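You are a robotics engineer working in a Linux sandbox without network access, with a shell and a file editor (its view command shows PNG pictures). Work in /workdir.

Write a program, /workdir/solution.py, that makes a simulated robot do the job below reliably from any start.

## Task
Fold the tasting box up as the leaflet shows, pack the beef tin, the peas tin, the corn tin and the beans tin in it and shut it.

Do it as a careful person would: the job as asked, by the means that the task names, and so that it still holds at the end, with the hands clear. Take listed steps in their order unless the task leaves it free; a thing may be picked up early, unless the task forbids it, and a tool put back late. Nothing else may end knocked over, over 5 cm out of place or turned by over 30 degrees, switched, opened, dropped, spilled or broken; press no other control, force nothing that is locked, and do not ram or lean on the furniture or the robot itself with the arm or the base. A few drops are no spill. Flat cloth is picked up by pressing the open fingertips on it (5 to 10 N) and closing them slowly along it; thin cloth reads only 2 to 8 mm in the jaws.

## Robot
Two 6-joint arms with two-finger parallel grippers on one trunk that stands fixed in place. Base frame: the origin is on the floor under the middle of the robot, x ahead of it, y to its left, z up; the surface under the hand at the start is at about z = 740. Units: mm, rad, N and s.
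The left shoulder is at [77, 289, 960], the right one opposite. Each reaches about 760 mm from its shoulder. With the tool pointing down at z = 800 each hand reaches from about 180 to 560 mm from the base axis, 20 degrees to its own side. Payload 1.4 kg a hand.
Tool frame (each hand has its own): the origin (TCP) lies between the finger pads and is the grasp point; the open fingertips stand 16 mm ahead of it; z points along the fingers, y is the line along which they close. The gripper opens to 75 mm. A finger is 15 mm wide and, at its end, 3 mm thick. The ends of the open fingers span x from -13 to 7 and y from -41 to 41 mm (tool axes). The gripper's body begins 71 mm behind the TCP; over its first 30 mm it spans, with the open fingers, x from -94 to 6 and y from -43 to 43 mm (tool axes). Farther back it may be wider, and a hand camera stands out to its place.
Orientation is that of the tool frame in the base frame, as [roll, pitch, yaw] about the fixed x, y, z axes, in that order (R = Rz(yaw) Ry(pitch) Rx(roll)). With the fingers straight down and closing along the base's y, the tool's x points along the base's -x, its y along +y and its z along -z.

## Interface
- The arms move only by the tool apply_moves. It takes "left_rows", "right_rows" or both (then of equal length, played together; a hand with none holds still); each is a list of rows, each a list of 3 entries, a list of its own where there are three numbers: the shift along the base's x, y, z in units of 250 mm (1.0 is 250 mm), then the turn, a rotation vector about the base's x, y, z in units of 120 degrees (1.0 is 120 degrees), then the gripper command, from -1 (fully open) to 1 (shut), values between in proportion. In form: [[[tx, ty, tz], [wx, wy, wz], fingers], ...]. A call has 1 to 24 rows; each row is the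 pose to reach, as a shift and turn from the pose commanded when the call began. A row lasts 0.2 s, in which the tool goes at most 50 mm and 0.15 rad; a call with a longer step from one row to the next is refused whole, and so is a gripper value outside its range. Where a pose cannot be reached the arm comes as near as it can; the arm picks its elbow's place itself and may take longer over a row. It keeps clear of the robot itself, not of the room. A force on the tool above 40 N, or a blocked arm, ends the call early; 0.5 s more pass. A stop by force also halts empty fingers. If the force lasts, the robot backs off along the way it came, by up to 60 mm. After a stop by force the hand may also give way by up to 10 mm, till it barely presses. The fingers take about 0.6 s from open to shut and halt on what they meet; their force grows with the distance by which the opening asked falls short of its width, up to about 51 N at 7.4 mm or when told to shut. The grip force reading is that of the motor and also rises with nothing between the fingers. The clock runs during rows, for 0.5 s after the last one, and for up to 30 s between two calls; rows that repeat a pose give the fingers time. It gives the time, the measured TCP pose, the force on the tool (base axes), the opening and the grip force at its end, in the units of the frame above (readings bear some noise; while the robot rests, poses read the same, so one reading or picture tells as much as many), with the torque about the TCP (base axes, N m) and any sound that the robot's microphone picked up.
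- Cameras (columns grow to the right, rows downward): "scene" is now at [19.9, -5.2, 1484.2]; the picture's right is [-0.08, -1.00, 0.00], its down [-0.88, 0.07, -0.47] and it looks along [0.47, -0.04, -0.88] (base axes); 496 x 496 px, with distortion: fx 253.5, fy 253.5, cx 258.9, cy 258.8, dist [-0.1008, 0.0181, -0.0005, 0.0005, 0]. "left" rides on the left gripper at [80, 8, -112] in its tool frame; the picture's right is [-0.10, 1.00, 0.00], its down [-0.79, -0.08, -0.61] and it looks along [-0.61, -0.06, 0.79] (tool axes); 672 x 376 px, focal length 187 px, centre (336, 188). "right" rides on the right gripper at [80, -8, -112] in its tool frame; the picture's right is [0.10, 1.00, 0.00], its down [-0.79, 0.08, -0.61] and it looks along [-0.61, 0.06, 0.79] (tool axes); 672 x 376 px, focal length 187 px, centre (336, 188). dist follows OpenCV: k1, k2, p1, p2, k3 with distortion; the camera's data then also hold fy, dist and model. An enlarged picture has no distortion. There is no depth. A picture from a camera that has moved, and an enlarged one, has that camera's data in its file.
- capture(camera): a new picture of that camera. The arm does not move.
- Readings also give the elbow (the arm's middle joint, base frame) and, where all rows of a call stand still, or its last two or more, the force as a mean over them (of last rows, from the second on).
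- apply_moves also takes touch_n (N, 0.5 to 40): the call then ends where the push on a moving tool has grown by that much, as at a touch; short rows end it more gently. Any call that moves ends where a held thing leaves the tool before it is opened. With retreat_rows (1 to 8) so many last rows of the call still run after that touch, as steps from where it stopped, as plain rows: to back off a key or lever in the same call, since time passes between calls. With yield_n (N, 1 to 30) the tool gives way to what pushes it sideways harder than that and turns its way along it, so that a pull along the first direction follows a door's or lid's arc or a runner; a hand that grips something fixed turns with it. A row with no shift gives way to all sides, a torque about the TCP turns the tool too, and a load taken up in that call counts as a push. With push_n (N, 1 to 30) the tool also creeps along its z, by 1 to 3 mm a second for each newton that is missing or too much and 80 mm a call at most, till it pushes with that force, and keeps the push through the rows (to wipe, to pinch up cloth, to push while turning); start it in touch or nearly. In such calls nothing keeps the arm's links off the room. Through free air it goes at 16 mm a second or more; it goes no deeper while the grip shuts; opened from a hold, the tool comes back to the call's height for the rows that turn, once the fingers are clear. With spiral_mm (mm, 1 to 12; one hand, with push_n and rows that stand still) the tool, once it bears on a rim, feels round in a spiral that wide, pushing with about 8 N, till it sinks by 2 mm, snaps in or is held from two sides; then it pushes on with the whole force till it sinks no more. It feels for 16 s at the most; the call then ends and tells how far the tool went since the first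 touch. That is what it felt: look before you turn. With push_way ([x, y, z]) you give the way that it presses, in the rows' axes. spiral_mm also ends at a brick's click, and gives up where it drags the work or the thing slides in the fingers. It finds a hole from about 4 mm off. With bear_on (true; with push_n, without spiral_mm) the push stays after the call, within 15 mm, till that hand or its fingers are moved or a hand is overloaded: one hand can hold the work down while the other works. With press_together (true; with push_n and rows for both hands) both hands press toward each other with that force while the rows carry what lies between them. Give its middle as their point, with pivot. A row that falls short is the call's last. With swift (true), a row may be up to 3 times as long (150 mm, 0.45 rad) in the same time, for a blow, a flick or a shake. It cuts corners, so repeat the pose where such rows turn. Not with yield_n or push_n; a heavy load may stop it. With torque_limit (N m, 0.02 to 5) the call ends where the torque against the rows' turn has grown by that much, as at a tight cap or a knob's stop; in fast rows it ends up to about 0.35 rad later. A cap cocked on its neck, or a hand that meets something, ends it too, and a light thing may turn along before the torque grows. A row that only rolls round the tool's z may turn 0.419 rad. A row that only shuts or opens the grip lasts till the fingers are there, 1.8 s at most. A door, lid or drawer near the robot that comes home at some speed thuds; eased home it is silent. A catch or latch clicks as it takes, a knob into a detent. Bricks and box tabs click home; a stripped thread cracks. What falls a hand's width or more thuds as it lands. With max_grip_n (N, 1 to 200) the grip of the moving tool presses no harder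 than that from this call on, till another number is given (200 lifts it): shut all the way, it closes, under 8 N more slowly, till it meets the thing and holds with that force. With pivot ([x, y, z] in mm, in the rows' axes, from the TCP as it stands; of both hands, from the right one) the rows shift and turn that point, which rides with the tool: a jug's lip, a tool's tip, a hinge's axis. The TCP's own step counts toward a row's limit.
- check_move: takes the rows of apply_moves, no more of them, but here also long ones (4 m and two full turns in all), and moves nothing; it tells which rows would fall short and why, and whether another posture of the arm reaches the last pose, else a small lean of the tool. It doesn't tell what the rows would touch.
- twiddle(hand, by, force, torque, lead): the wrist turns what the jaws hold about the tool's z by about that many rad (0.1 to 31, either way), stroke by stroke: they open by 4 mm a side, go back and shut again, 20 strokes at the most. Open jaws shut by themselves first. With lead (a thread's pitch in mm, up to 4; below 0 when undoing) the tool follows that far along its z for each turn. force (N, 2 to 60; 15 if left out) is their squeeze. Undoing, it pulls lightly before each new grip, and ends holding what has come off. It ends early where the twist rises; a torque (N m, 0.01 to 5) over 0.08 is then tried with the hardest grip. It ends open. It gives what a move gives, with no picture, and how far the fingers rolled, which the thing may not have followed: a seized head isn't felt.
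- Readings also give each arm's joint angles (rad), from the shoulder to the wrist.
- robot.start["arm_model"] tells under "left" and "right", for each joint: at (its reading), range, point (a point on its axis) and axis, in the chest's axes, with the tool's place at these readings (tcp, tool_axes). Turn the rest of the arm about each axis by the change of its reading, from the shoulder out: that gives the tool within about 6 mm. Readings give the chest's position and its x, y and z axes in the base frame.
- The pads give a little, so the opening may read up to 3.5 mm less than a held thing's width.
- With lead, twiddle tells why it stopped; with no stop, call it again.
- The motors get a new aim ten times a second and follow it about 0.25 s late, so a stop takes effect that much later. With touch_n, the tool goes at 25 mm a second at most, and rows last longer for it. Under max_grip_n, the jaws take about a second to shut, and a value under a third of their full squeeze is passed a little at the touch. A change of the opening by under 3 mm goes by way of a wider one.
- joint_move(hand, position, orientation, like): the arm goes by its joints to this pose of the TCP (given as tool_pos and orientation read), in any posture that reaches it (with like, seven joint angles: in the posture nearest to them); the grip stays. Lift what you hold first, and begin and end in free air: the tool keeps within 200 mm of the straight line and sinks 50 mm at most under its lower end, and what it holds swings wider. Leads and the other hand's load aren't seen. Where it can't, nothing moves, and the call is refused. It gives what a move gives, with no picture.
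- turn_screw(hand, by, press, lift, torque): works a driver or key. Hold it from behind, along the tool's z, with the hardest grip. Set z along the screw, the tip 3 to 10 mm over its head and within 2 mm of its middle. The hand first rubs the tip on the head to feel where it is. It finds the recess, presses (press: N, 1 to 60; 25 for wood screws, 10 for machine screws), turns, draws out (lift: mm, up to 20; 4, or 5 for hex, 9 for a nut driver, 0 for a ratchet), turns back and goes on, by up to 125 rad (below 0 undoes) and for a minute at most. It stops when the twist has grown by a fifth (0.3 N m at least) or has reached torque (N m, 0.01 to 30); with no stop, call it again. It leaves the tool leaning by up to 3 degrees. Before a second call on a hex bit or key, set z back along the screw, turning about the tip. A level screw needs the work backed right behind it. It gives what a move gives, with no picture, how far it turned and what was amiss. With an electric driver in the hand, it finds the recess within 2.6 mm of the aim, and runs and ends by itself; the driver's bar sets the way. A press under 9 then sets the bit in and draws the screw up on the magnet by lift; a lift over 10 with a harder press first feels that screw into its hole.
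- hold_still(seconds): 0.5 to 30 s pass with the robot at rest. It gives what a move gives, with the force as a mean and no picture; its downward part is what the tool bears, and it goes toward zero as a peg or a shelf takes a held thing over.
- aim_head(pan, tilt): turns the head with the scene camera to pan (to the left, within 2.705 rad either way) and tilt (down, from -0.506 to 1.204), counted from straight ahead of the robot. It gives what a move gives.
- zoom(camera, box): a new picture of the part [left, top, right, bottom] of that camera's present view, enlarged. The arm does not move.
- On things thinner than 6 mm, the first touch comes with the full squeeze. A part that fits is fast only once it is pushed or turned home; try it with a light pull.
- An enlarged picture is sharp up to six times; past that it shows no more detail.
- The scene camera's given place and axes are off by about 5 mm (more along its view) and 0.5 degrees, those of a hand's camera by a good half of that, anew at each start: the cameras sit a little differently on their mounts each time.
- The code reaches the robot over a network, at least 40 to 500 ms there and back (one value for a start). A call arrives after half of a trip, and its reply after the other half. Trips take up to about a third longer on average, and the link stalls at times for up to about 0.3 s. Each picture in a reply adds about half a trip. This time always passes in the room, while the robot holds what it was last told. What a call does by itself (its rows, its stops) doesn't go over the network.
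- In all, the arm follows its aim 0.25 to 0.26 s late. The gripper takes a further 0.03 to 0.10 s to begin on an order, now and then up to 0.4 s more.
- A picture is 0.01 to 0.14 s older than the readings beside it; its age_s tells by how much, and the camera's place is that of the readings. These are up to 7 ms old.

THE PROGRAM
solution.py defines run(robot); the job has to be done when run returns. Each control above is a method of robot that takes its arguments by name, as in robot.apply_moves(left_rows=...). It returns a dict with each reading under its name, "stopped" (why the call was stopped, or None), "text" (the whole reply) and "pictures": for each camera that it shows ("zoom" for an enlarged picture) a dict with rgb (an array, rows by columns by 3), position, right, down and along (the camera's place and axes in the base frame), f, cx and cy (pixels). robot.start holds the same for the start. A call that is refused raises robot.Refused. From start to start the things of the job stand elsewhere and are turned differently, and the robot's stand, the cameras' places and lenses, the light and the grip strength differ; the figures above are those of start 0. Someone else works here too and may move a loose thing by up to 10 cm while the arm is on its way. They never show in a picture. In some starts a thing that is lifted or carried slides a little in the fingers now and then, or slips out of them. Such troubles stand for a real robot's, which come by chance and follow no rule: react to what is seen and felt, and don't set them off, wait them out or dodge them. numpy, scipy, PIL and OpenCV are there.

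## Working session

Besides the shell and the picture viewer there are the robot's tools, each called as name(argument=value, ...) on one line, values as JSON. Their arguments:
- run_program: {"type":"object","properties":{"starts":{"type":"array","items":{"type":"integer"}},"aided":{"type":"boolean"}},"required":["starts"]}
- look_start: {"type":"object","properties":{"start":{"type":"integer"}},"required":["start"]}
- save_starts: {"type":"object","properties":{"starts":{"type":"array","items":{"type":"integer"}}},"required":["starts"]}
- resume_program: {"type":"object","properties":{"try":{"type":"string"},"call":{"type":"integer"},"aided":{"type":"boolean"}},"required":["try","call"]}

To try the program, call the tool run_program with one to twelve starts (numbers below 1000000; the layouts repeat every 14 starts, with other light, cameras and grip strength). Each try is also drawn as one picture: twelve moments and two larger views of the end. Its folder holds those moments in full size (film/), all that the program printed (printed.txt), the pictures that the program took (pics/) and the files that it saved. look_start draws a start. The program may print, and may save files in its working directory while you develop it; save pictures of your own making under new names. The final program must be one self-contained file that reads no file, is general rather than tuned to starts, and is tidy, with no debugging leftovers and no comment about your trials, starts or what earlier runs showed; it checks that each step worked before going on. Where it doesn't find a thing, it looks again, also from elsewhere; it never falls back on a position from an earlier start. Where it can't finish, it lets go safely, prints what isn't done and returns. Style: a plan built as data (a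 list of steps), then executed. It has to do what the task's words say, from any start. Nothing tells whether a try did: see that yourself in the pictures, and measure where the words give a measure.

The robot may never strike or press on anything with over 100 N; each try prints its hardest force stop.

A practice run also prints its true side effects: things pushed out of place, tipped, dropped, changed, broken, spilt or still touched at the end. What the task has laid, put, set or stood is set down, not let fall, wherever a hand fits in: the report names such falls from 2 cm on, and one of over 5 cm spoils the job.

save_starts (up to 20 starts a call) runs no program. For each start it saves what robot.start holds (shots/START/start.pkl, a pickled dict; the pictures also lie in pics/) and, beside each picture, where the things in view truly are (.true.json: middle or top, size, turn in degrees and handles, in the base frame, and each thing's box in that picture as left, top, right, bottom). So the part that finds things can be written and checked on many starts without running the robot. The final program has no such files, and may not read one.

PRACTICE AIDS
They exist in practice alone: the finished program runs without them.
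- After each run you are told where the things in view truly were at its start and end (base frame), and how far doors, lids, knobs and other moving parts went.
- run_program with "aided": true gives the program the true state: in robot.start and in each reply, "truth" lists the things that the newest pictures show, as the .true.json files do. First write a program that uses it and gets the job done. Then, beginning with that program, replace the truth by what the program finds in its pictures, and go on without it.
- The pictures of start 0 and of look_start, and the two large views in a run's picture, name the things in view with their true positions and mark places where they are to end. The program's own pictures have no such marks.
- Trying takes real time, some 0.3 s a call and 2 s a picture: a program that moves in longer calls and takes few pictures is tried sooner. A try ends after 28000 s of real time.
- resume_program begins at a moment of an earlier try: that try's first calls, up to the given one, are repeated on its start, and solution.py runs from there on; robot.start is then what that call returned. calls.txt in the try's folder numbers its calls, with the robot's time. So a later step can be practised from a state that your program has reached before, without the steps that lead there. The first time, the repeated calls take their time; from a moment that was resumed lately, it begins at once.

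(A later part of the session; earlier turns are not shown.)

```bash
cd /workdir; for s in 29 31 33 34 35 38 39; do echo "--- $s"; grep -A22 -m1 "=== shut the lid" runs/074_start$s/log.txt | cut -c1-235; done
```

```text
--- 29
=== shut the lid (call 1292, 2017 s real, 1393 s robot)
=== fold the tuck flap (call 1292, 2017 s real, 1393 s robot)
[1294] draw_lid_o:1532 r p[62,217,128] e[2,-1,1] F[0,0,2] o74 |
[1296] draw_lid_o:1533 r p[11,230,56] e[1,-3,2] F[2,-4,1] o74 | BW=20
[1298] draw_lid_o:1533 r p[9,234,55] e[-1,-2,3] F[3,-7,0] o74 |
[1300] draw_lid_o:1534 r p[10,207,47] e[0,0,-1] F[-2,6,0] o74 | BW=16 TK=85 box[329,-1,1] beef[367,36,3] peas[304,38,3] corn[369,-35,3] beans[306,-37,3]
[1302] draw_lid_o:1536 r p[9,4,145] e[-1,2,-1] F[-3,3,1] o74 | RBE=87 LBE=87 BW=55 LID=3 TK=65 box[203,8,-1] beef[243,43,3] peas[181,48,3] corn[242,-29,3] beans[179,-28,3]
[1304] draw_lid_o:1536 r p[9,4,145] e[-1,2,-1] F[-1,4,0] o74 |
[1305] GLANCE [331.8,1.2,0.2] d[128.8,-6.8,1.2] mis2.7 BW=87/55 LID=23/3
[1307] draw_lid_o:1536 r p[4,-30,107] e[-6,32,15] F[3,7,10] o74 | BW=52 LID=4 TK=75 box[160,11,0] beef[199,47,3] peas[137,50,3] corn[199,-25,3] beans[136,-25,3]
!! shut the lid: a hand did not get where it was sent
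[1309] park:439 r p[436,-111,165] e[5,-27,-15] F[-1,-2,-1] o74 | BW=32 LID=-0 TK=65 box[168,-17,-23] beef[217,3,3] peas[161,29,3] corn[191,-63,3] beans[132,-41,3]
[1312] side_view:860 r p[200,-10,62] e[0,0,2] F[0,0,1] o0 |
[1315] park:439 r p[427,-84,178] e[-4,0,-2] F[0,0,-2] o0 |
[1317] SEE [163.0,-19.8,-22.9] d[-5.0,-2.8,0.1] mis0.1 BW=30/32 LID=4/-0 TK=63/65 LBE=92/87 LW=103/96 RBE=94/88 11s
=== fold the tuck flap (call 1317, 2073 s real, 1428 s robot)
[1318] TIN beef scene [211,2,67] d[-6.0,-1.5,0.0,-1.0]
[1323] tin_pictur:905 l p[-323,44,151] e[0,-1,1] F[0,-2,0] o0 |
[1326] park:439 l p[-449,-94,177] e[-1,1,-3] F[-1,-1,-2] o0 |
[1327] TIN peas left none
[1327] TIN corn left [183,-55,68] d[-7.8,7.8,0.0,2.0]
[1327] TIN beans left none
[1329] tin_pictur:905 r p[156,244,151] e[-1,-3,1] F[2,-2,-1] o0 |
--- 31
=== shut the lid (call 1172, 1622 s real, 1213 s robot)
=== fold the tuck flap (call 1172, 1622 s real, 1213 s robot)
[1174] draw_lid_o:1532 r p[63,216,126] e[2,-2,0] F[0,1,1] o74 |
[1176] draw_lid_o:1533 r p[12,230,52] e[2,-3,-1] F[3,-6,0] o74 | BW=20
[1178] draw_lid_o:1533 r p[8,237,56] e[0,1,2] F[3,-5,0] o74 |
[1180] draw_lid_o:1533 r p[11,232,50] e[1,-1,-2] F[-2,5,-1] o74 | LID=-3
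[1182] draw_lid_o:1534 r p[10,210,46] e[0,2,-2] F[-2,5,0] o74 | BW=18 TK=83 box[326,-3,1]
[1184] draw_lid_o:1536 r p[8,5,147] e[-2,3,1] F[-2,4,0] o74 | LBE=90 BW=89 LID=9 RBE=90 TK=65 box[311,-1,1] beef[350,35,3] peas[286,37,3] corn[354,-37,3] beans[292,-40,3]
[1186] draw_lid_o:1536 r p[9,6,147] e[-1,4,1] F[-3,3,0] o74 |
[1187] GLANCE [305.5,-1.5,1.2] d[-5.5,-0.5,0.2] mis0.3 BW=82/89 LID=18/9
[1189] draw_lid_o:1536 r p[9,-47,100] e[-1,15,8] F[4,-1,14] o74 | BW=85 LID=25 TK=80 box[245,1,-2] beef[285,35,3] peas[221,41,3] corn[284,-37,3] beans[222,-37,3]
[1190] GLANCE [305.5,0.5,0.5] d[60.5,-0.5,2.5] mis4.2 BW=95/85 LID=40/25
[1192] draw_lid_o:1541 r p[10,-46,99] e[0,16,7] F[5,-2,12] o74 | BW=81 LID=30
[1194] draw_lid_o:1541 r p[8,-64,88] e[-2,11,4] F[2,2,5] o74 | BW=90 LID=35 TK=66
[1196] draw_lid_o:1541 r p[9,-63,88] e[-3,11,2] F[1,0,3] o74 |
[1198] draw_lid_o:1542 r p[7,-30,99] e[-4,29,12] F[4,1,14] o45 | BW=75 TK=89 box[243,4,-2] beans[219,-33,3]
[1200] shut_lid:1561 l p[0,90,15] e[0,-2,1] F[-4,-2,2] o0 | BW=72 LID=39 peas[217,44,3]
[1202] shut_lid:1562 l p[2,89,13] e[2,0,3] F[0,0,1] o0 | beef[281,38,3]
[1204] shut_lid:1562 l p[1,89,11] e[2,0,3] F[0,0,1] o0 |
[1206] shut_lid:1563 l p[-1,87,-1] e[0,-2,-9] F[-4,-5,26] o0 |
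[1208] shut_lid:1568 r p[5,-39,101] e[-3,10,7] F[0,1,1] o40 | BW=84 LID=29 box[236,6,0] beef[276,40,3] peas[211,45,3] corn[277,-33,3] beans[213,-32,3] STOP stopped in row 4 (right hand): the held thing left the tool; the commanded pose
[1210] shut_lid:1568 r p[4,-41,100] e[-4,9,6] F[-3,2,4] o41 | LID=31
[1212] shut_lid:1568 r p[5,-35,97] e[-3,11,9] F[1,-1,7] o41 | BW=75 LID=40
--- 33
=== shut the lid (call 1134, 1782 s real, 1196 s robot)
=== fold the tuck flap (call 1134, 1782 s real, 1196 s robot)
[1136] draw_lid_o:1532 r p[62,205,140] e[2,-4,-2] F[-1,5,1] o74 |
[1138] draw_lid_o:1533 r p[10,222,69] e[0,-4,1] F[3,-7,0] o74 | BW=26
[1140] draw_lid_o:1533 r p[9,228,70] e[-1,0,2] F[2,-6,0] o74 |
[1142] draw_lid_o:1533 r p[11,223,64] e[0,-3,-2] F[-2,5,0] o74 | BW=24
[1144] draw_lid_o:1534 r p[10,201,61] e[0,1,-2] F[-1,7,0] o74 | TK=76 box[326,-12,2] beef[368,24,3] peas[301,25,3] corn[370,-46,3] beans[304,-50,3]
[1146] draw_lid_o:1536 r p[8,5,147] e[-2,3,1] F[-4,4,0] o74 | RBE=90 LBE=89 BW=88 LID=8 TK=65 box[309,-10,2] beef[350,27,3] peas[284,26,3] corn[353,-43,3] beans[287,-48,3]
[1147] GLANCE [310.0,-11.8,2.2] d[1.0,-1.8,0.2] mis0.2 BW=81/88 LID=18/8
[1149] draw_lid_o:1536 r p[10,-53,96] e[0,9,4] F[2,-1,10] o75 | LID=44 box[268,-7,0] beef[311,28,3] peas[244,31,3] corn[310,-42,3] beans[245,-43,3]
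[1150] GLANCE [269.0,-7.8,0.6] d[1.0,-0.8,0.6] mis1.1 BW=90/89 LID=90/44
[1152] draw_lid_o:1541 r p[6,-43,96] e[-4,19,4] F[0,3,3] o75 | BW=90 box[239,3,-1] beef[283,37,3] peas[216,41,3] corn[281,-33,3] beans[215,-34,3] SHORT right hand would fall short: row 9, 10 (row 9: the arm would meet the robot's body;
[1154] draw_lid_o:1541 r p[6,-43,96] e[-8,34,9] F[0,2,2] o75 | SHORT right hand would fall short: row 1, 2, 3, 4, 5 (row 1: the arm would meet the robot's body; short by 4.0 mm and 0.0 rad; no clear posture reaches the last pose from h
!! shut the lid: a hand did not get where it was sent
[1156] withdraw:1663 r p[15,-52,101] e[-1,-6,-2] F[-2,3,1] o74 | LID=38 box[225,-5,-3] beef[270,28,3] peas[203,34,3] corn[266,-42,3] beans[200,-41,3]
[1158] park:439 r p[428,-33,176] e[6,-10,-4] F[-1,-2,-1] o74 | LID=20 box[200,-8,-11] beef[249,20,3] peas[184,34,3] corn[236,-49,3] beans[170,-40,3]
[1161] side_view:860 r p[201,-11,61] e[1,-1,1] F[0,-1,2] o0 | BW=45
[1164] park:439 r p[418,-24,181] e[-4,0,1] F[-2,0,-1] o0 |
[1166] SEE [193.0,-8.2,-11.3] d[-7.0,-0.2,-0.3] mis0.4 BW=40/45 LID=21/20 TK=56/65 RW=99/91 11s
=== fold the tuck flap (call 1166, 1864 s real, 1237 s robot)
[1167] TIN beef scene [248,18,79] d[-0.5,-2.0,0.0,0.0]
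[1167] TIN corn scene [236,-50,78] d[-0.2,-1.5,0.0,-0.5]
[1168] TIN peas scene [184,32,78] d[0.0,-2.0,0.0,0.0]
--- 34
=== shut the lid (call 1111, 1744 s real, 1363 s robot)
=== fold the tuck flap (call 1111, 1744 s real, 1363 s robot)
[1113] draw_lid_o:1532 r p[63,211,137] e[2,-2,1] F[0,0,2] o73 |
[1115] draw_lid_o:1533 r p[11,225,64] e[1,-3,1] F[2,-5,1] o73 | BW=24
[1117] draw_lid_o:1533 r p[8,232,65] e[-1,1,3] F[3,-6,1] o73 |
[1119] draw_lid_o:1533 r p[11,227,59] e[0,-2,-2] F[-2,4,1] o73 | BW=22
[1121] draw_lid_o:1534 r p[10,204,55] e[0,1,-2] F[-3,6,-1] o73 | TK=80 box[327,6,2] beef[366,42,3] peas[303,39,3] corn[363,-28,3] beans[301,-31,3]
[1123] draw_lid_o:1536 r p[10,6,146] e[0,4,0] F[-3,3,1] o73 | LBE=89 BW=86 LID=8 RBE=89 TK=66 box[302,9,2] beef[341,45,3] peas[278,41,3] corn[339,-24,3] beans[277,-29,3]
[1124] GLANCE [302.8,1.5,2.1] d[0.8,-7.5,0.1] mis0.3 BW=84/86 LID=12/8
[1126] draw_lid_o:1536 r p[9,-46,100] e[-1,17,8] F[4,1,12] o73 | BW=80 LID=34 TK=76 box[238,14,-1] beef[280,47,3] peas[217,47,3] corn[273,-22,3] beans[212,-22,3]
[1127] GLANCE [302.8,4.8,-0.9] d[64.8,-9.2,0.1] mis4.9 BW=97/79 LID=45/35
[1129] draw_lid_o:1541 r p[8,-59,94] e[-2,3,2] F[3,0,1] o73 | BW=90 LID=31 TK=67 box[235,16,0] beef[276,50,3] peas[213,49,3]
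[1131] draw_lid_o:1541 r p[8,-60,93] e[-3,5,3] F[0,1,4] o73 | beans[208,-21,3]
[1133] draw_lid_o:1541 r p[8,-59,91] e[-5,7,3] F[0,1,4] o74 | TK=69
[1135] draw_lid_o:1542 r p[9,-47,92] e[-4,5,3] F[0,-3,5] o72 | BW=83 LID=38 box[237,17,-2] beef[280,50,3]
[1137] shut_lid:1561 l p[-1,89,15] e[-1,-3,1] F[-2,-2,1] o0 | peas[217,51,3]
[1139] shut_lid:1562 l p[-1,89,14] e[-1,0,4] F[-2,-3,1] o0 | SHORT left hand would fall short: row 1, 2 (row 1: the arm would meet the other arm; short by 4.0 mm and 0.0 rad; no clear posture reaches the last pose from here; it does wi
[1141] shut_lid:1562 l p[-1,90,11] e[-1,1,4] F[-2,-3,0] o0 |
[1143] shut_lid:1563 l p[-1,89,-2] e[-1,0,-9] F[-5,-6,27] o0 |
[1145] shut_lid:1568 r p[9,-52,92] e[1,-2,-2] F[-2,2,-1] o71 | BW=90 LID=35 TK=78 box[234,14,-4] beef[277,46,3] corn[267,-23,3]
[1147] shut_lid:1568 r p[11,-48,88] e[3,-3,0] F[0,-3,3] o71 | BW=84 LID=43 TK=76
[1149] shut_lid:1568 r p[10,-38,94] e[2,-1,-1] F[2,-1,0] o71 | BW=82 TK=80
[1151] shut_lid:1568 r p[11,-24,91] e[3,-2,0] F[4,-3,4] o71 | BW=67 LID=56 box[235,16,-5]
--- 35
=== shut the lid (call 1281, 1803 s real, 1258 s robot)
=== fold the tuck flap (call 1281, 1803 s real, 1258 s robot)
[1283] draw_lid_o:1532 r p[66,213,129] e[5,-2,-2] F[-1,0,1] o75 |
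[1285] draw_lid_o:1533 r p[10,229,60] e[0,-2,2] F[3,-6,0] o75 | BW=22
[1287] draw_lid_o:1533 r p[10,230,59] e[0,-2,2] F[3,-6,0] o75 |
[1289] draw_lid_o:1534 r p[10,206,50] e[0,1,-3] F[-2,5,0] o75 | BW=19 TK=82 box[319,9,0] beef[356,48,3] peas[294,48,3] corn[363,-27,3] beans[299,-30,3]
[1291] draw_lid_o:1536 r p[6,11,151] e[-4,9,5] F[0,1,2] o75 | LBE=89 BW=80 LID=10 TK=64 RBE=89 box[285,12,0] beef[323,51,3] peas[261,52,3] corn[328,-23,3] beans[266,-26,3]
[1293] draw_lid_o:1536 r p[7,8,149] e[-3,6,3] F[-1,1,1] o75 | BW=81
[1294] GLANCE [278.2,6.0,-0.5] d[-6.8,-6.0,-0.5] mis0.3 BW=87/82 LID=-1/9
[1296] draw_lid_o:1536 r p[9,-46,100] e[-1,16,8] F[4,0,14] o75 | LID=32 TK=78 box[216,17,-3] beef[255,54,3] peas[192,57,3] corn[257,-21,3] beans[194,-21,3]
[1297] GLANCE [272.5,8.8,-1.0] d[56.5,-8.2,2.0] mis4.4 BW=96/80 LID=42/32
[1299] draw_lid_o:1541 r p[9,-53,95] e[-1,9,3] F[2,0,2] o75 | BW=90 TK=65
[1301] draw_lid_o:1541 r p[9,-57,93] e[-2,13,5] F[-1,2,2] o75 | LID=34 SHORT right hand would fall short: row 2, 3 (row 2: the arm would meet the robot's body; short by 6.0 mm and 0.0 rad; no clear posture reaches the last pose from he
[1303] draw_lid_o:1541 r p[9,-58,93] e[-3,17,8] F[-1,3,1] o75 | SHORT right hand would fall short: row 2, 3 (row 2: the arm would meet the robot's body; short by 5.0 mm and 0.0 rad; no clear posture reaches the last pose from here; it 
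[1305] draw_lid_o:1542 r p[7,-24,102] e[-5,36,15] F[0,2,12] o46 | BW=73 LID=38 TK=89 box[210,22,-4] beef[251,57,3] peas[189,62,3] corn[248,-18,3] beans[188,-16,3]
!! shut the lid: a hand did not get where it was sent
[1307] park:439 r p[12,-44,117] e[-427,-29,-63] F[3,-1,0] o47 | LID=26 TK=72 box[178,21,-7] beef[222,55,3] peas[159,63,3] corn[216,-20,3] beans[156,-15,3] STOP stopped in row 4 (right hand): the held thing left the tool; the commanded 
[1309] park:439 r p[432,-10,180] e[-7,5,0] F[0,-1,-1] o44 | BW=45 LID=16 TK=64 RW=78 box[176,-12,-28] beef[229,6,3] peas[173,35,3] corn[197,-63,3] beans[143,-38,3]
[1312] side_view:860 r p[200,-13,58] e[0,-3,-2] F[1,0,1] o0 |
[1315] park:439 r p[435,-13,177] e[-4,2,-3] F[-2,-2,-1] o0 |
[1320] SEE [159.0,-16.0,-25.4] d[-17.0,-4.0,2.6] mis1.3 BW=36/45 LID=23/16 TK=44/64 LBE=13/90 LW=106/96 RBE=33/90 84s
=== fold the tuck flap (call 1320, 1979 s real, 1300 s robot)
=== raise the back wall (call 1320, 1979 s real, 1300 s robot)
--- 38
=== shut the lid (call 1162, 1825 s real, 1292 s robot)
=== fold the tuck flap (call 1162, 1825 s real, 1292 s robot)
[1164] draw_lid_o:1532 r p[64,207,139] e[4,-3,-1] F[0,2,1] o75 |
[1166] draw_lid_o:1533 r p[10,222,69] e[0,-4,2] F[2,-5,0] o75 |
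[1168] draw_lid_o:1533 r p[9,225,67] e[-1,-3,1] F[2,-6,0] o75 | BW=26
[1170] draw_lid_o:1534 r p[9,201,60] e[-1,1,-2] F[-1,6,-1] o75 | TK=76 box[323,-6,2] beef[364,32,3] peas[297,33,3] corn[367,-38,3] beans[301,-42,3]
[1172] draw_lid_o:1536 r p[8,7,146] e[-2,5,0] F[-2,3,1] o75 | LBE=90 BW=90 LID=9 RBE=90 TK=64 box[317,-5,3] beef[357,33,3] peas[291,33,3] corn[361,-36,3] beans[295,-41,3]
[1173] GLANCE [314.0,-3.5,2.8] d[-3.0,1.5,-0.2] mis0.1 BW=94/90 LID=4/9
[1175] draw_lid_o:1536 r p[9,-57,97] e[-1,6,5] F[2,0,8] o75 | LID=43 box[278,-4,0] beef[320,32,3] peas[253,35,3] corn[321,-37,3] beans[254,-40,3]
[1176] GLANCE [273.8,-3.5,0.0] d[-4.2,0.5,0.0] mis0.1 BW=90/90 LID=44/43
[1178] draw_lid_o:1541 r p[4,-51,95] e[-6,12,3] F[-2,3,3] o75 | LID=44 box[245,3,-2] beef[289,38,3] peas[222,44,3] corn[287,-31,3] beans[220,-31,3]
[1180] draw_lid_o:1541 r p[4,-52,95] e[-11,21,7] F[-2,3,3] o75 | SHORT right hand would fall short: row 2, 3, 4 (row 2: the arm would meet the robot's body; short by 6.0 mm and 0.0 rad; no clear posture reaches the last pose from here)
[1182] draw_lid_o:1541 r p[4,-51,95] e[-16,30,11] F[-1,2,2] o75 | SHORT right hand would fall short: row 1, 2, 3, 4 (row 1: the arm would meet the robot's body; short by 3.0 mm and 0.0 rad; no clear posture reaches the last pose from h
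!! shut the lid: a hand did not get where it was sent
[1184] withdraw:1663 r p[11,-59,99] e[-3,-4,-4] F[-3,3,1] o75 | LID=42 box[234,-3,-3] beef[279,31,3] peas[213,37,3] corn[276,-39,3] beans[209,-37,3]
[1186] park:439 r p[427,-34,170] e[1,-10,-10] F[-2,-2,-2] o75 | LID=22 box[215,-8,-10] beef[263,22,3] peas[198,36,3] corn[252,-47,3] beans[186,-38,3]
[1189] side_view:860 r p[203,-15,60] e[3,-5,0] F[0,1,1] o0 | BW=45
[1192] park:439 r p[423,-26,177] e[-3,-2,-3] F[-1,-1,-1] o0 |
[1194] SEE [193.2,-3.5,-10.0] d[-21.8,4.5,-0.0] mis0.8 BW=35/45 LID=21/22 TK=63/63 RW=98/91 22s
=== fold the tuck flap (call 1194, 1927 s real, 1336 s robot)
[1195] TIN beef scene [258,23,80] d[-4.5,0.8,0.0,0.5]
[1195] TIN peas scene [194,36,80] d[-4.5,0.5,0.0,0.5]
[1195] TIN corn scene [248,-45,80] d[-4.2,1.8,0.0,0.5]
--- 39
=== shut the lid (call 1102, 1546 s real, 1078 s robot)
=== fold the tuck flap (call 1102, 1546 s real, 1078 s robot)
[1104] draw_lid_o:1532 r p[62,213,134] e[2,-1,0] F[-1,0,2] o74 |
[1106] draw_lid_o:1533 r p[10,226,61] e[0,-3,0] F[3,-6,1] o74 | BW=22
[1108] draw_lid_o:1533 r p[9,232,62] e[-1,-1,2] F[3,-6,0] o74 |
[1110] draw_lid_o:1533 r p[11,229,59] e[0,-2,0] F[1,0,0] o74 |
[1112] draw_lid_o:1534 r p[10,205,54] e[0,1,-2] F[-1,6,0] o74 | BW=20 TK=79 box[327,-3,-1] beef[367,33,3] peas[303,36,3] corn[364,-36,3] beans[303,-39,3]
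[1114] draw_lid_o:1536 r p[9,7,147] e[-1,5,1] F[-2,3,0] o74 | LBE=90 BW=90 LID=10 RBE=90 TK=64 box[322,-1,0] beef[361,35,3] peas[298,37,3] corn[359,-34,3] beans[299,-38,3]
[1116] draw_lid_o:1536 r p[9,6,146] e[-1,5,0] F[-3,4,0] o74 |
[1117] GLANCE [322.5,1.5,-0.0] d[0.5,2.5,-0.0] mis0.1 BW=90/90 LID=11/10
[1119] draw_lid_o:1536 r p[9,-45,100] e[-1,18,8] F[3,0,13] o74 | BW=80 LID=33 TK=77 box[260,2,-5] beef[302,35,3] peas[238,42,3] corn[294,-34,3] beans[233,-33,3]
[1120] GLANCE [326.0,1.0,-3.0] d[66.0,-1.0,2.0] mis4.3 BW=96/80 LID=45/33
[1122] draw_lid_o:1541 r p[8,-51,96] e[-2,11,4] F[3,-2,6] o74 | LID=39 TK=67
[1124] draw_lid_o:1541 r p[9,-62,90] e[-3,10,3] F[-2,4,4] o74 | BW=90 LID=34 TK=64
[1126] draw_lid_o:1541 r p[9,-62,90] e[-4,10,3] F[-3,3,2] o74 |
[1128] draw_lid_o:1542 r p[9,-51,93] e[-4,6,4] F[-2,0,5] o71 | BW=86
[1130] shut_lid:1561 l p[-2,91,16] e[-2,-1,2] F[-3,-3,2] o0 |
[1132] shut_lid:1562 l p[-3,89,13] e[-3,0,3] F[0,1,2] o0 |
[1134] shut_lid:1562 l p[-2,89,12] e[-4,1,5] F[-1,-2,1] o0 | SHORT left hand would fall short: row 1, 2 (row 1: the arm would meet the other arm; short by 3.0 mm and 0.0 rad; no clear posture reaches the last pose from here; it does wi
[1136] shut_lid:1562 l p[-2,89,12] e[-6,1,7] F[-1,-1,1] o0 | SHORT left hand would fall short: row 2 (row 2: the arm would meet the other arm; short by 3.0 mm and 0.0 rad; no clear posture reaches the last pose from here; it does with 
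[1138] shut_lid:1563 l p[-3,87,-2] e[-7,-1,-8] F[-5,-6,21] o0 |
[1140] shut_lid:1568 r p[7,-40,101] e[-1,9,7] F[1,0,6] o43 | BW=73 LID=51 TK=52 box[261,3,-7]
[1142] shut_lid:1568 r p[8,-33,97] e[0,12,9] F[-1,-1,12] o43 | BW=62 LID=62
```

```bash
cd /workdir; cat src/e_skills.py
```

```text
# ---------------------------------------------------------------- getting ready

SHOULDER = {hand: np.array([77.0, -SIGN[hand] * 289]) for hand in HANDS}


def take_bearings(job):
    """Look at the flat blank from many poses of each hand, to learn where the hands truly are."""
    hands, eyes = job.hands, job.eyes
    box, views = job.see_box(), []
    first = misfit(job.box_pictures(box)[0], box)
    stand = Box(400, box.pose[1] / 2, 0)
    for hand in HANDS:
        for index, (point, lean, tilt, side) in enumerate(SURVEY):
            way = stand.way(hand, point, pointing(lean, tilt), compass(side), STROKE)
            hands.go(hand, way if index else [way.raised(50), way], rest=2, slack=50)
            views.append((hand, eyes.capture(hand)))
        hands.park()
    head_view = job.box_pictures(box)[0]
    if misfit(head_view, box) > first + 1:
        raise Hitch("the blank has been moved")
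    job.box, used = eyes.calibrate(box, head_view, views)
    for hand in HANDS:
        hands.rebase(hand)
        hands.anchor(hand)
    job.notes["views used"], job.tolerance = used, 2


def slide(hands, paths, force):
    """Press the fingertips on something and draw it over the table, each hand along its path of Ways."""
    aims = {}
    for hand, path in paths.items():
        sag = hands.settle(hand, path[0].raised(12), step=20)
        hands.go(hand, path[0].moved(sag).raised(1), step=4)
        hands.press(hand, force)
        offset = hands.aim[hand].point - path[0].point
        if offset[2] < -10:
            raise Hitch("the finger has found nothing to press on")
        aims[hand] = [way.moved(offset) for way in path]
    ends = {hand: path[-1].point for hand, path in aims.items()}
    for _ in range(4):
        hands.move(aims, step=12, rest=2, slack=90, push_n=force, push_way=DOWN)
        misses = {hand: (ends[hand] - hands.actual(hand).point) * (1, 1, 0) for hand in paths}
        if max(map(norm, misses.values())) < 5:
            break
        aims = {hand: [path[-1].moved(0.8 * misses[hand])] for hand, path in aims.items()}
    eased = {hand: hands.aim[hand].moved(hands.lag(hand) * (0.8, 0.8, 0)) for hand in paths}
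    hands.move({hand: [way, way.raised(60)] for hand, way in eased.items()}, slack=90)


def distance_to_path(points, a, b):
    """How far each of the points lies from each segment from `a` to one of `b`."""
    run = b - a
    share = np.clip((points - a) @ run.T / ((run ** 2).sum(axis=1) + 1e-6), 0, 1)
    return np.linalg.norm(points[:, None] - a - share[..., None] * run, axis=2)


def outline_points(box):
    corners = np.concatenate([slab[0, :, :2] for slab in box.slabs().values()])
    hull = cv2.convexHull(np.float32(corners))[:, 0]
    return np.concatenate([np.linspace(a, b, 12) for a, b in zip(hull, np.roll(hull, -1, axis=0))])


def side_of(job, name):
    return "left" if job.tins[name].centre[1] > job.box.pose[1] else "right"


def awkwardness(job, name, places):
    """For each place of a tin, how far it is from being out of the way and easy to grasp."""
    hand = side_of(job, name)
    reach = np.linalg.norm(places - SHOULDER[hand], axis=1)
    others = np.array([tin.centre[:2] for other, tin in job.tins.items() if other != name])

    def nearest(points):
        return np.linalg.norm(places[:, None] - points, axis=2).min(axis=1)

    wants = [reach - 235, 440 - reach, -SIGN[hand] * places[:, 1] - 215, 440 - np.abs(places[:, 1]),
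             places[:, 0] - job.edge - 30, nearest(others) - 90, nearest(outline_points(job.box)) - 45]
    return -np.min(wants, axis=0)


def tin_errands(job):
    """For each tin that lies awkwardly: the cost of sliding it, its name and a better place."""
    errands = []
    places = np.mgrid[250:520:10, -420:430:10].reshape(2, -1).T.astype(float)
    for name, tin in job.tins.items():
        start = tin.centre[:2]
        if not in_tray(job, name) and awkwardness(job, name, start[None])[0] > 0:
            others = np.array([other.centre[:2] for other in job.tins.values() if other is not tin])
            cost = np.linalg.norm(places - start, axis=1) + 20 * np.maximum(awkwardness(job, name, places) + 22, 0)
            for points, room in ((others, 80), (outline_points(job.box), 45)):
                room = min(room, np.linalg.norm(points - start, axis=1).min())
                cost += 20 * np.maximum(room - distance_to_path(points, start, places).min(axis=0), 0)
            errands.append((cost.min(), name, places[cost.argmin()]))
    return sorted(errands)


def fingertip_at(hand, point, swing=0):
    """The shut fingertip at a point, slanted as the distance from the shoulder asks."""
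    outward = np.r_[point[:2] - SHOULDER[hand], 0]
    slant = np.interp(norm(outward), (130, 240, 400, 600), (-25, 0, 0, 35))
    return Way(point, tool_axes(unit(outward) * sin(slant) - UP * cos(slant), yawed(SIGN[hand] * swing) @ -outward))


def move_tin_aside(job):
    """Slide the most easily moved of the awkwardly lying tins to a better place."""
    hands = job.hands
    _, name, place = tin_errands(job)[0]
    hand = side_of(job, name)
    for swing in (0, 45, 90, -45):
        start, goal = (fingertip_at(hand, np.r_[at, TABLE + TIN[2]], swing) for at in (job.tins[name].centre[:2], place))
        if hands.in_reach(hand, [start.raised(70), start, goal]):
            break
    hands.approach(hand, start.raised(40), clearance=90)
    seen = job.tin_in(job.eyes.capture(hand), name)
    if seen is not None:
        job.tins[name] = seen
        if norm(seen.centre[:2] - start.point[:2]) > 25:
            raise Hitch(f"the {name} has been moved")
        start = fingertip_at(hand, seen.centre + UP * TIN[2] / 2, swing)
    slide(hands, {hand: [start, goal]}, force=4)
    job.tins[name] = job.tins[name]._replace(centre=np.r_[place, TABLE + TIN[2] / 2])
    hands.park()
    job.see_tins([other for other in job.tins if side_of(job, other) == hand and not in_tray(job, other)])


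def slide_box(job, x):
    """Slide the box to lie straight before the robot at x: by both its side flaps while they
    lie flat, and by a pinch on the right side once that stands."""
    hands, box = job.hands, job.box
    change = (x, 0, 0) - box.pose
    change[2] = np.clip(change[2], -45, 45)
    shares = np.linspace(0, 1, 2 + int((norm(change[:2]) + 2 * abs(change[2])) / 10))
    stages = [Box(*(box.pose + share * change), box.angles) for share in shares]
    if box["right side"] < 60:
        paths = {hand: [fingertip_at(hand, stage.origin + stage.vector(hand, (105, 0, CARD))) for stage in stages]
                 for hand in HANDS}
        for hand, path in paths.items():
            hands.approach(hand, path[0].raised(50), clearance=110)
        slide(hands, paths, force=6)
    else:
        point = 86.5 + 32 * cos(box["right side"]), 0, 32
        path = [stage.way("right", point, pointing(), NEAR) for stage in stages]
        hands.approach("right", path[0].opened(36).raised(45))
        sag = hands.settle("right", path[0].opened(36), step=15)
        hands.grip("right", 0)
        hands.go("right", [way.moved(sag).raised(3) for way in path] + [path[-1].moved(sag)], step=12, rest=1)
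        hands.grip("right", 36)
    job.box = stages[-1]
    hands.park()
    job.see_box({"right side": job.box["right side"]})


# ---------------------------------------------------------------- folding

# A flap beside the floor or the lid: u of its crease, its length, the v and the tilt at which the hands work
# on it, how far it is bent to loosen it, how far it is pressed over and where it should then come to rest.
Flap = namedtuple("Flap", "name hinge length v tilt swing overfold rest")
SIDE, WING = Flap("side", 86.5, 47, -2, 0, 45, 152, 85), Flap("wing", 82, 38, 192, 12, 51, 173, 94)
LIGHTLY = {"slack": 90, "push_n": 4, "push_way": DOWN}


def hold_down(job, hand, point, along=pointing(22), spine=NEAR, force=20):
    """Pin the box to the table with shut fingertips, and see where it lies now."""
    before = job.box
    way = before.way(hand, (*point, CARD + 12), along, spine)
    job.hands.approach(hand, way.raised(45))
    job.hands.go(hand, way, step=15, rest=1)
    job.hands.press(hand, force, bear_on=True)
    if norm(job.see_box().pose - before.pose) > 12:
        raise Hitch("the box has been moved")
    return job.box


def touch_down(hands, hand, way):
    """Set the working fingertip lightly on the table."""
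    hands.go(hand, way.raised(8), step=15, rest=1)
    hands.go(hand, way, step=4)
    hands.go(hand, way, rest=8, **LIGHTLY)


def loosen(job, hand, flap):
    """Pin a flat flap to the table and swing the rest of the card up by its far edge, where the
    friction of a pad is enough. The flap keeps some of the bend, so a finger can get under it.
    Tells whether the card stayed on the pad."""
    hands, helper = job.hands, OTHER[hand]
    box = hold_down(job, hand, (flap.hinge + 13, flap.v), pointing(22, flap.tilt))
    far = box[f"{helper} {flap.name}"]
    overhang = flap.length * cos(min(far, 90))
    radius = 2 * flap.hinge + (overhang if far < 45 else 2)

    def pad(turn, depth):
        point = radius * cos(turn) - flap.hinge - depth, flap.v, radius * sin(turn)
        return box.way(helper, point, pointing(15, flap.tilt), NEAR, 50, finger=(1, 0, 0))

    outside = pad(0, radius - 2 * flap.hinge - overhang - 14)
    hands.approach(helper, outside.raised(60), clearance=110)
    touch_down(hands, helper, outside)
    hands.go(helper, pad(0, 28), step=6, **LIGHTLY)
    hands.go(helper, pad(8, 28), step=5, slack=90)
    hands.go(helper, [pad(turn, 28) for turn in (16, 24, 32, 42)], step=12, slack=90)
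    held = box.vector(helper, (1, 0, 0)) @ hands.lag(helper) > 5
    hands.go(helper, [pad(flap.swing, 28), pad(42, 28)], step=12, slack=90)
    hands.go(helper, [pad(32, 28), pad(24, 22), pad(16, 12), outside.raised(50)], step=20, slack=90)
    hands.go(hand, hands.aim[hand].raised(24), step=4, slack=90)
    hands.park()
    job.see_box()
    return held


def fold_flap(job, hand, flap):
    """Work a pad under the edge of a flap, raise the flap and press it so far over that it
    springs back to upright: after a try that left it short of that, so much the farther."""
    hands, crease, hinge, radius = job.hands, f"{hand} {flap.name}", flap.hinge, 0.72 * flap.length
    overfold = flap.overfold
    if crease in job.notes and job.box[crease] > 60:
        overfold = job.notes[crease] + min(8, flap.rest - job.box[crease])
    if job.box[crease] < 25 and not any(loosen(job, hand, flap) for _ in range(3)):
        print(f"the card keeps slipping off the finger as the {crease} is loosened")
    box = hold_down(job, OTHER[hand], (42, flap.v - 10), pointing(22, flap.tilt))

    def pad(u, w, gap=38):
        return box.way(hand, (u, flap.v, w), pointing(21, flap.tilt), NEAR, gap, finger=(1, 0, 0))

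    edge = hinge + flap.length
    hands.approach(hand, pad(edge + 12, 60), clearance=110)
    touch_down(hands, hand, pad(edge + 10, 0))
    hands.go(hand, pad(edge - 24, 0), step=5, **LIGHTLY)
    hands.go(hand, [pad(edge - inset, share * flap.length) for inset, share in ((32, 0.3), (42, 0.55), (54, 0.72))],
             step=5, slack=90)
    for angle, gap in ((90, 38), (120, 28), (138, 20)):
        u, w = hinge + radius * cos(angle) - 20 * sin(angle), CARD / 2 + radius * sin(angle) + 4 * cos(angle)
        hands.go(hand, pad(u, w, gap), step=8, slack=90)
    for _ in range(20):
        u_now, _, w_now = box.local(hand, hands.fingertip(hand, pad(0, 0)))
        angle = np.degrees(np.arctan2(w_now - CARD / 2, u_now - hinge)) % 360
        if angle > overfold - 0.7:
            break
        u += np.clip(0.5 * (hinge + radius * cos(angle + 5) - u_now), -3, 3)
        w -= min(2.5, 0.5 + 1.2 * radius * np.radians(overfold - angle))
        hands.go(hand, pad(u, w, 20), step=4, slack=90)
    job.notes[crease] = angle
    hands.go(hand, [pad(hinge + (radius + 3) * cos(a), (radius + 3) * sin(a), 20) for a in (140, 115, 90, 70)]
             + [pad(hinge + 25, 80, 20)])


def round_corner(end, angle, radius=42):
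    """A point on an ear that is folded in by `angle`, at the front (end -1) or back (1) corner."""
    return 87 - radius * sin(angle), end * (70.7 + radius * cos(angle)), 22


def fold_front_ear(job, hand):
    hands, box = job.hands, hold_down(job, OTHER[hand], (25, -15))

    def tip(angle, lean, radius=42):
        along = pointing(lean, np.interp(angle, (10, 70), (0, 22)))
        return box.way(hand, round_corner(-1, angle, radius), along, compass(305))

    hands.approach(hand, tip(-50, 30, 46).backed(80))
    hands.go(hand, tip(-50, 30, 46), step=25)
    hands.go(hand, [tip(*stage) for stage in ((-20, 30), (10, 30), (40, 26), (65, 22), (90, 18), (115, 12), (132, 8))],
             step=15, rest=1)
    hands.go(hand, [tip(angle, 15) for angle in (105, 75, 45)] + [tip(45, 15).moved(box.vector(hand, (35, 0, 80)))])


def fold_back_ear(job, hand):
    """Sweep the ear in with the inner finger, then squeeze it against the side between the jaws."""
    hands, box = job.hands, hold_down(job, OTHER[hand], (25, -15))

    def inner(angle, lean, gap, radius=42):
        return box.way(hand, round_corner(1, angle, radius), pointing(lean), compass(175), gap, finger=(-1, 0, 0))

    def astride(v, gap):
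        return box.way(hand, (88.5, v, 20), pointing(), NEAR, gap, finger=(1, 0, 0))

    hands.approach(hand, inner(-55, 28, 20, 44).backed(80))
    hands.go(hand, inner(-55, 28, 20, 44), step=25)
    hands.go(hand, [inner(*stage) for stage in ((-20, 28, 20), (10, 26, 30), (40, 18, 50), (65, 8, 65),
                                                (90, 0, 60), (115, 0, 50))] + [astride(42, 30)], step=15)
    hands.go(hand, [astride(38, 18), astride(36, 7)], step=15, rest=3)
    hands.grip(hand, 50)
    hands.go(hand, hands.aim[hand].raised(70))


def loosen_front(job):
    """Pin the front wall to the table and tip the tray up by its right side, so that the wall keeps a bend."""
    hands, hand, helper = job.hands, "right", "left"
    box = hold_down(job, helper, (3, -83), pointing(12, 20))

    def pinch(turn, gap=0):
        point = 88, -74 + 102 * cos(turn) - 28 * sin(turn), CARD / 2 + 102 * sin(turn) + 28 * cos(turn)
        return box.way(hand, point, pointing(6, 0.7 * turn), NEAR, gap)

    start = pinch(0, 44).moved(box.vector(hand, (4, 0, 0)))
    hands.approach(hand, start.raised(45))
    sag = hands.settle(hand, start, step=15)
    hands.go(hand, pinch(0, 16).moved(sag), rest=1)
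    hands.grip(hand, 0, force=28)
    hands.go(hand, [pinch(turn).moved(sag).raised(turn / 6) for turn in (10, 20, 30, 40, 48)],
             step=10, rest=1, carrying=True)
    hands.go(hand, [pinch(turn).moved(sag) for turn in (40, 30, 18)], step=15)
    hands.go(helper, hands.aim[helper].backed(80), step=15, slack=90)
    hands.go(hand, [pinch(turn).moved(sag) for turn in (9, 0)], step=10)
    hands.grip(hand, 44)
    hands.park()


def raise_front(job):
    """Work a pad under the long front flap and swing it up against the ears."""
    hands, hand = job.hands, "right"
    loosen_front(job)
    job.see_box({"front wall": 18, "right side": 80})
    box = hold_down(job, "left", (35, -5))

    def swung(angle, radius, lean, tilt, gap):
        point = 20, -74 - radius * cos(angle), CARD / 2 + radius * sin(angle)
        return box.way(hand, point, pointing(lean, tilt), OUTWARD, gap, finger=(0, -1, 0))

    hands.approach(hand, swung(25, 116, 18, 4, STROKE), clearance=90)
    hands.go(hand, swung(6, 106, 18, 4, STROKE), step=15, rest=1)
    for stage in ((9, 85, 18, 8, 75), (18, 77, 18, 14, 75), (28, 77, 18, 17, 75), (40, 77, 18, 17, 65), (55, 77, 18, 17, 55),
                  (70, 77, 18, 17, 45), (85, 76, 20, 17, 35), (98, 74, 25, 17, 30)):
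        hands.go(hand, swung(*stage), step=10, slack=60)
    hands.go(hand, [swung(angle, radius, 25, 17, gap) for angle, radius, gap in (
        (80, 76, 30), (65, 76, 40), (45, 80, 50), (40, 115, 60), (55, 150, 60))])


def hold_side(job):
    """Pinch the left side as it leans, and pin the box by it."""
    hands, hand, box = job.hands, "left", job.box
    astride = box.way(hand, (93, -5, 22), pointing(18), NEAR, 44)
    hands.approach(hand, astride.backed(55))
    if norm(job.see_box().pose - box.pose) > 8:
        raise Hitch("the box has been moved")
    sag = hands.settle(hand, astride, step=15)
    hands.go(hand, astride.opened(14).moved(sag), rest=1)
    hands.grip(hand, 0)
    hands.press(hand, 20, bear_on=True)
    job.see_box({"front wall": box["front wall"]})


def straighten_side(job):
    """Turn the pinched side upright, where its end stops the front wall."""
    hands, hand = job.hands, "left"
    upright = job.box.way(hand, (0, 0, 0), pointing(-2), NEAR).axes
    hands.go(hand, Way(hands.aim[hand].point + job.box.vector(hand, (-8, 0, 0)), upright),
             step=1.5, rest=1, slack=90, push_n=12, push_way=DOWN)
    hands.press(hand, 20, bear_on=True)


def roll_front(job):
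    """Roll the front flap over the ears, with the outer finger backing the wall. Then squeeze the
    two walls together while the other hand bears on their top, so that the tabs drop into the slots."""
    hands, hand, helper = job.hands, "right", "left"
    hold_side(job)

    def inner(v, w, tilt=15, gap=0):
        return job.box.way(hand, (30, v, w), pointing(27, tilt), OUTWARD, gap, finger=(0, 1, 0))

    def swung(angle, radius=83, tilt=15):
        return inner(-74 - radius * cos(angle), CARD / 2 + radius * sin(angle), tilt)

    def outer(v, w, tilt, gap):
        return job.box.way(hand, (30, v, w), pointing(27, tilt), OUTWARD, gap, finger=(0, -1, 0))

    def roll(*stages):
        for angle, radius, tilt, outside in stages:
            v = -69 + radius * sin(angle)
            hands.go(hand, inner(v, 48 + radius * cos(angle), tilt, v + outside), step=8, rest=1)

    def on_top(v, w):
        return job.box.way(helper, (63, v, w), pointing(22), NEAR)

    hands.approach(hand, inner(-168, 120, 5), clearance=120)
    if job.notes.get("rolled"):
        straighten_side(job)
        hands.go(hand, [outer(*stage) for stage in ((-135, 70, 35, 75), (-116, 24, 35, 75), (-95, 31, 35, 65),
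                                                    (-74, 30, 35, 48), (-73, 28, 18, 41))], step=10, rest=1)
    else:
        hands.go(hand, [swung(19, 104, 5), swung(21, 88, 8), swung(30), swung(40)], step=20)
        hands.go(hand, [swung(50), swung(60), swung(70)], step=10)
        straighten_side(job)
        for angle in (85, 100):
            hands.go(hand, [swung(angle - 8), swung(angle)], step=10)
        hands.go(hand, inner(-47, 79), step=8, rest=1)
        if job.box.axes[:, 1] @ hands.lag(hand) > -3:
            raise Hitch("the finger has missed the front flap")
        roll((60, 38, 15, 80), (80, 38, 15, 80), (100, 36, 15, 80))
    roll((115, 34, 8, 76), (130, 34, 8, 76), (145, 34, 8, 76))
    job.notes["rolled"] = True

    hands.go(helper, hands.aim[helper].raised(3), step=4, slack=90)
    hands.grip(helper, 30)
    hands.lift(helper, 65)
    job.box.angles.update(TRAY)
    job.see_box()
    hands.heard.clear()
    for v in (-68.5, -74, -63):
        hands.go(helper, [hands.aim[helper].raised(max(0, TABLE + 70 - hands.aim[helper].point[2])), on_top(v, 75)])
        hands.settle(helper, on_top(v, 58), step=10)
        hands.press(helper, 12, bear_on=True)
        if hands.actual(helper).point[2] > TABLE + 42:
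            break
    for force, w in ((18, 4), (22, 2), (22, 6), (22, 0)):
        hands.go(hand, inner(-49, w, -2, 30), step=4, rest=1)
        for gap in (18, 12, 8, 4, 0):
            hands.go(hand, inner(-70 + gap / 2, w, -2, gap), rest=1)
        hands.grip(hand, 30)
        if "click" in " ".join(hands.heard):
            break
        hands.press(helper, force, bear_on=True)
    hands.go(hand, hands.aim[hand].moved(job.box.vector(hand, (25, 0, 60))))
    hands.press(helper, 20)
    if "click" in " ".join(hands.heard):
        job.locked = TRAY


def hold_tray(job):
    return hold_down(job, "left", (38, -22), pointing(25, 9), OUTWARD, 10)


def raise_back(job):
    """Take the lid lightly by a wing and swing it up against the back ears."""
    hands, hand = job.hands, "right"
    box = hold_tray(job)

    def on_wing(wall, tilt, gap=0, along=92):
        return box.way(hand, (81, *on_lid(wall, 0, along, 17)), pointing(0, tilt), NEAR, gap)

    wall = box["back wall"]
    start = on_wing(wall, 20 + wall / 2, 30, 94)
    hands.approach(hand, start.backed(70))
    sag = hands.settle(hand, start, step=20)
    hands.grip(hand, 0, force=12)
    for angle, tilt in ((25, 35), (50, 48), (70, 56), (82, 60), (92, 62)):
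        if angle > wall + 10:
            hands.go(hand, [on_wing(angle - 10, tilt - 3).moved(sag), on_wing(angle, tilt).moved(sag)], step=15, rest=1)
    hands.go(hand, [on_wing(75, 55).moved(sag), on_wing(55, 45).moved(sag)], step=15)
    hands.grip(hand, 30)
    hands.go(hand, hands.aim[hand].backed(70))


def fold_tuck(job):
    """Draw the lid up by a finger behind its end, pinch the tuck flap and twist it over."""
    hands, hand = job.hands, "right"
    box = hold_tray(job)
    slope = box["back wall"] + 0.75 * box["lid"]

    def hook(wall, push, lean, tilt, gap):
        v, w = on_lid(wall, 0, 175)
        point = 30, v + 26 * sin(tilt) - push, w - 26
        return box.way(hand, point, pointing(lean, tilt), OUTWARD, gap, finger=(0, 1, 0))

    def pinch(wall, tilt, gap=0):
        v, w = on_lid(wall, 0, 134)
        return box.way(hand, (30, v - 12 * sin(tilt), w + 12 * cos(tilt)), pointing(20, tilt), OUTWARD, gap)

    start = hook(slope, -16, 32, 16, STROKE)
    hands.approach(hand, start.backed(70), clearance=190)
    hands.settle(hand, start)
    hands.go(hand, [hook(*stage) for stage in ((slope, 10, 32, 16, STROKE), (max(42, slope), 14, 28, 18, STROKE),
                                               (55, 9, 22, 18, 70), (70, 5, 20, 14, 55), (84, 2, 20, 6, 36))],
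             step=15, rest=1)
    sag = hands.settle(hand, pinch(84, 2, 24))
    hands.go(hand, pinch(84, 2).moved(sag), rest=4)
    if hands.reading(hand).gap < 1:
        raise Hitch("the finger has missed the lid's end")
    for wall, tilt in ((75, 20), (62, 38), (50, 50), (42, 57), (38, 66), (34, 73)):
        hands.go(hand, pinch(wall, tilt).moved(sag), step=12, rest=1)
    hands.grip(hand, 70)
    hands.go(hand, [hands.aim[hand].moved(box.vector(hand, step)) for step in ((15, -12, 8), (25, -15, 45), (70, -5, 100))])
```

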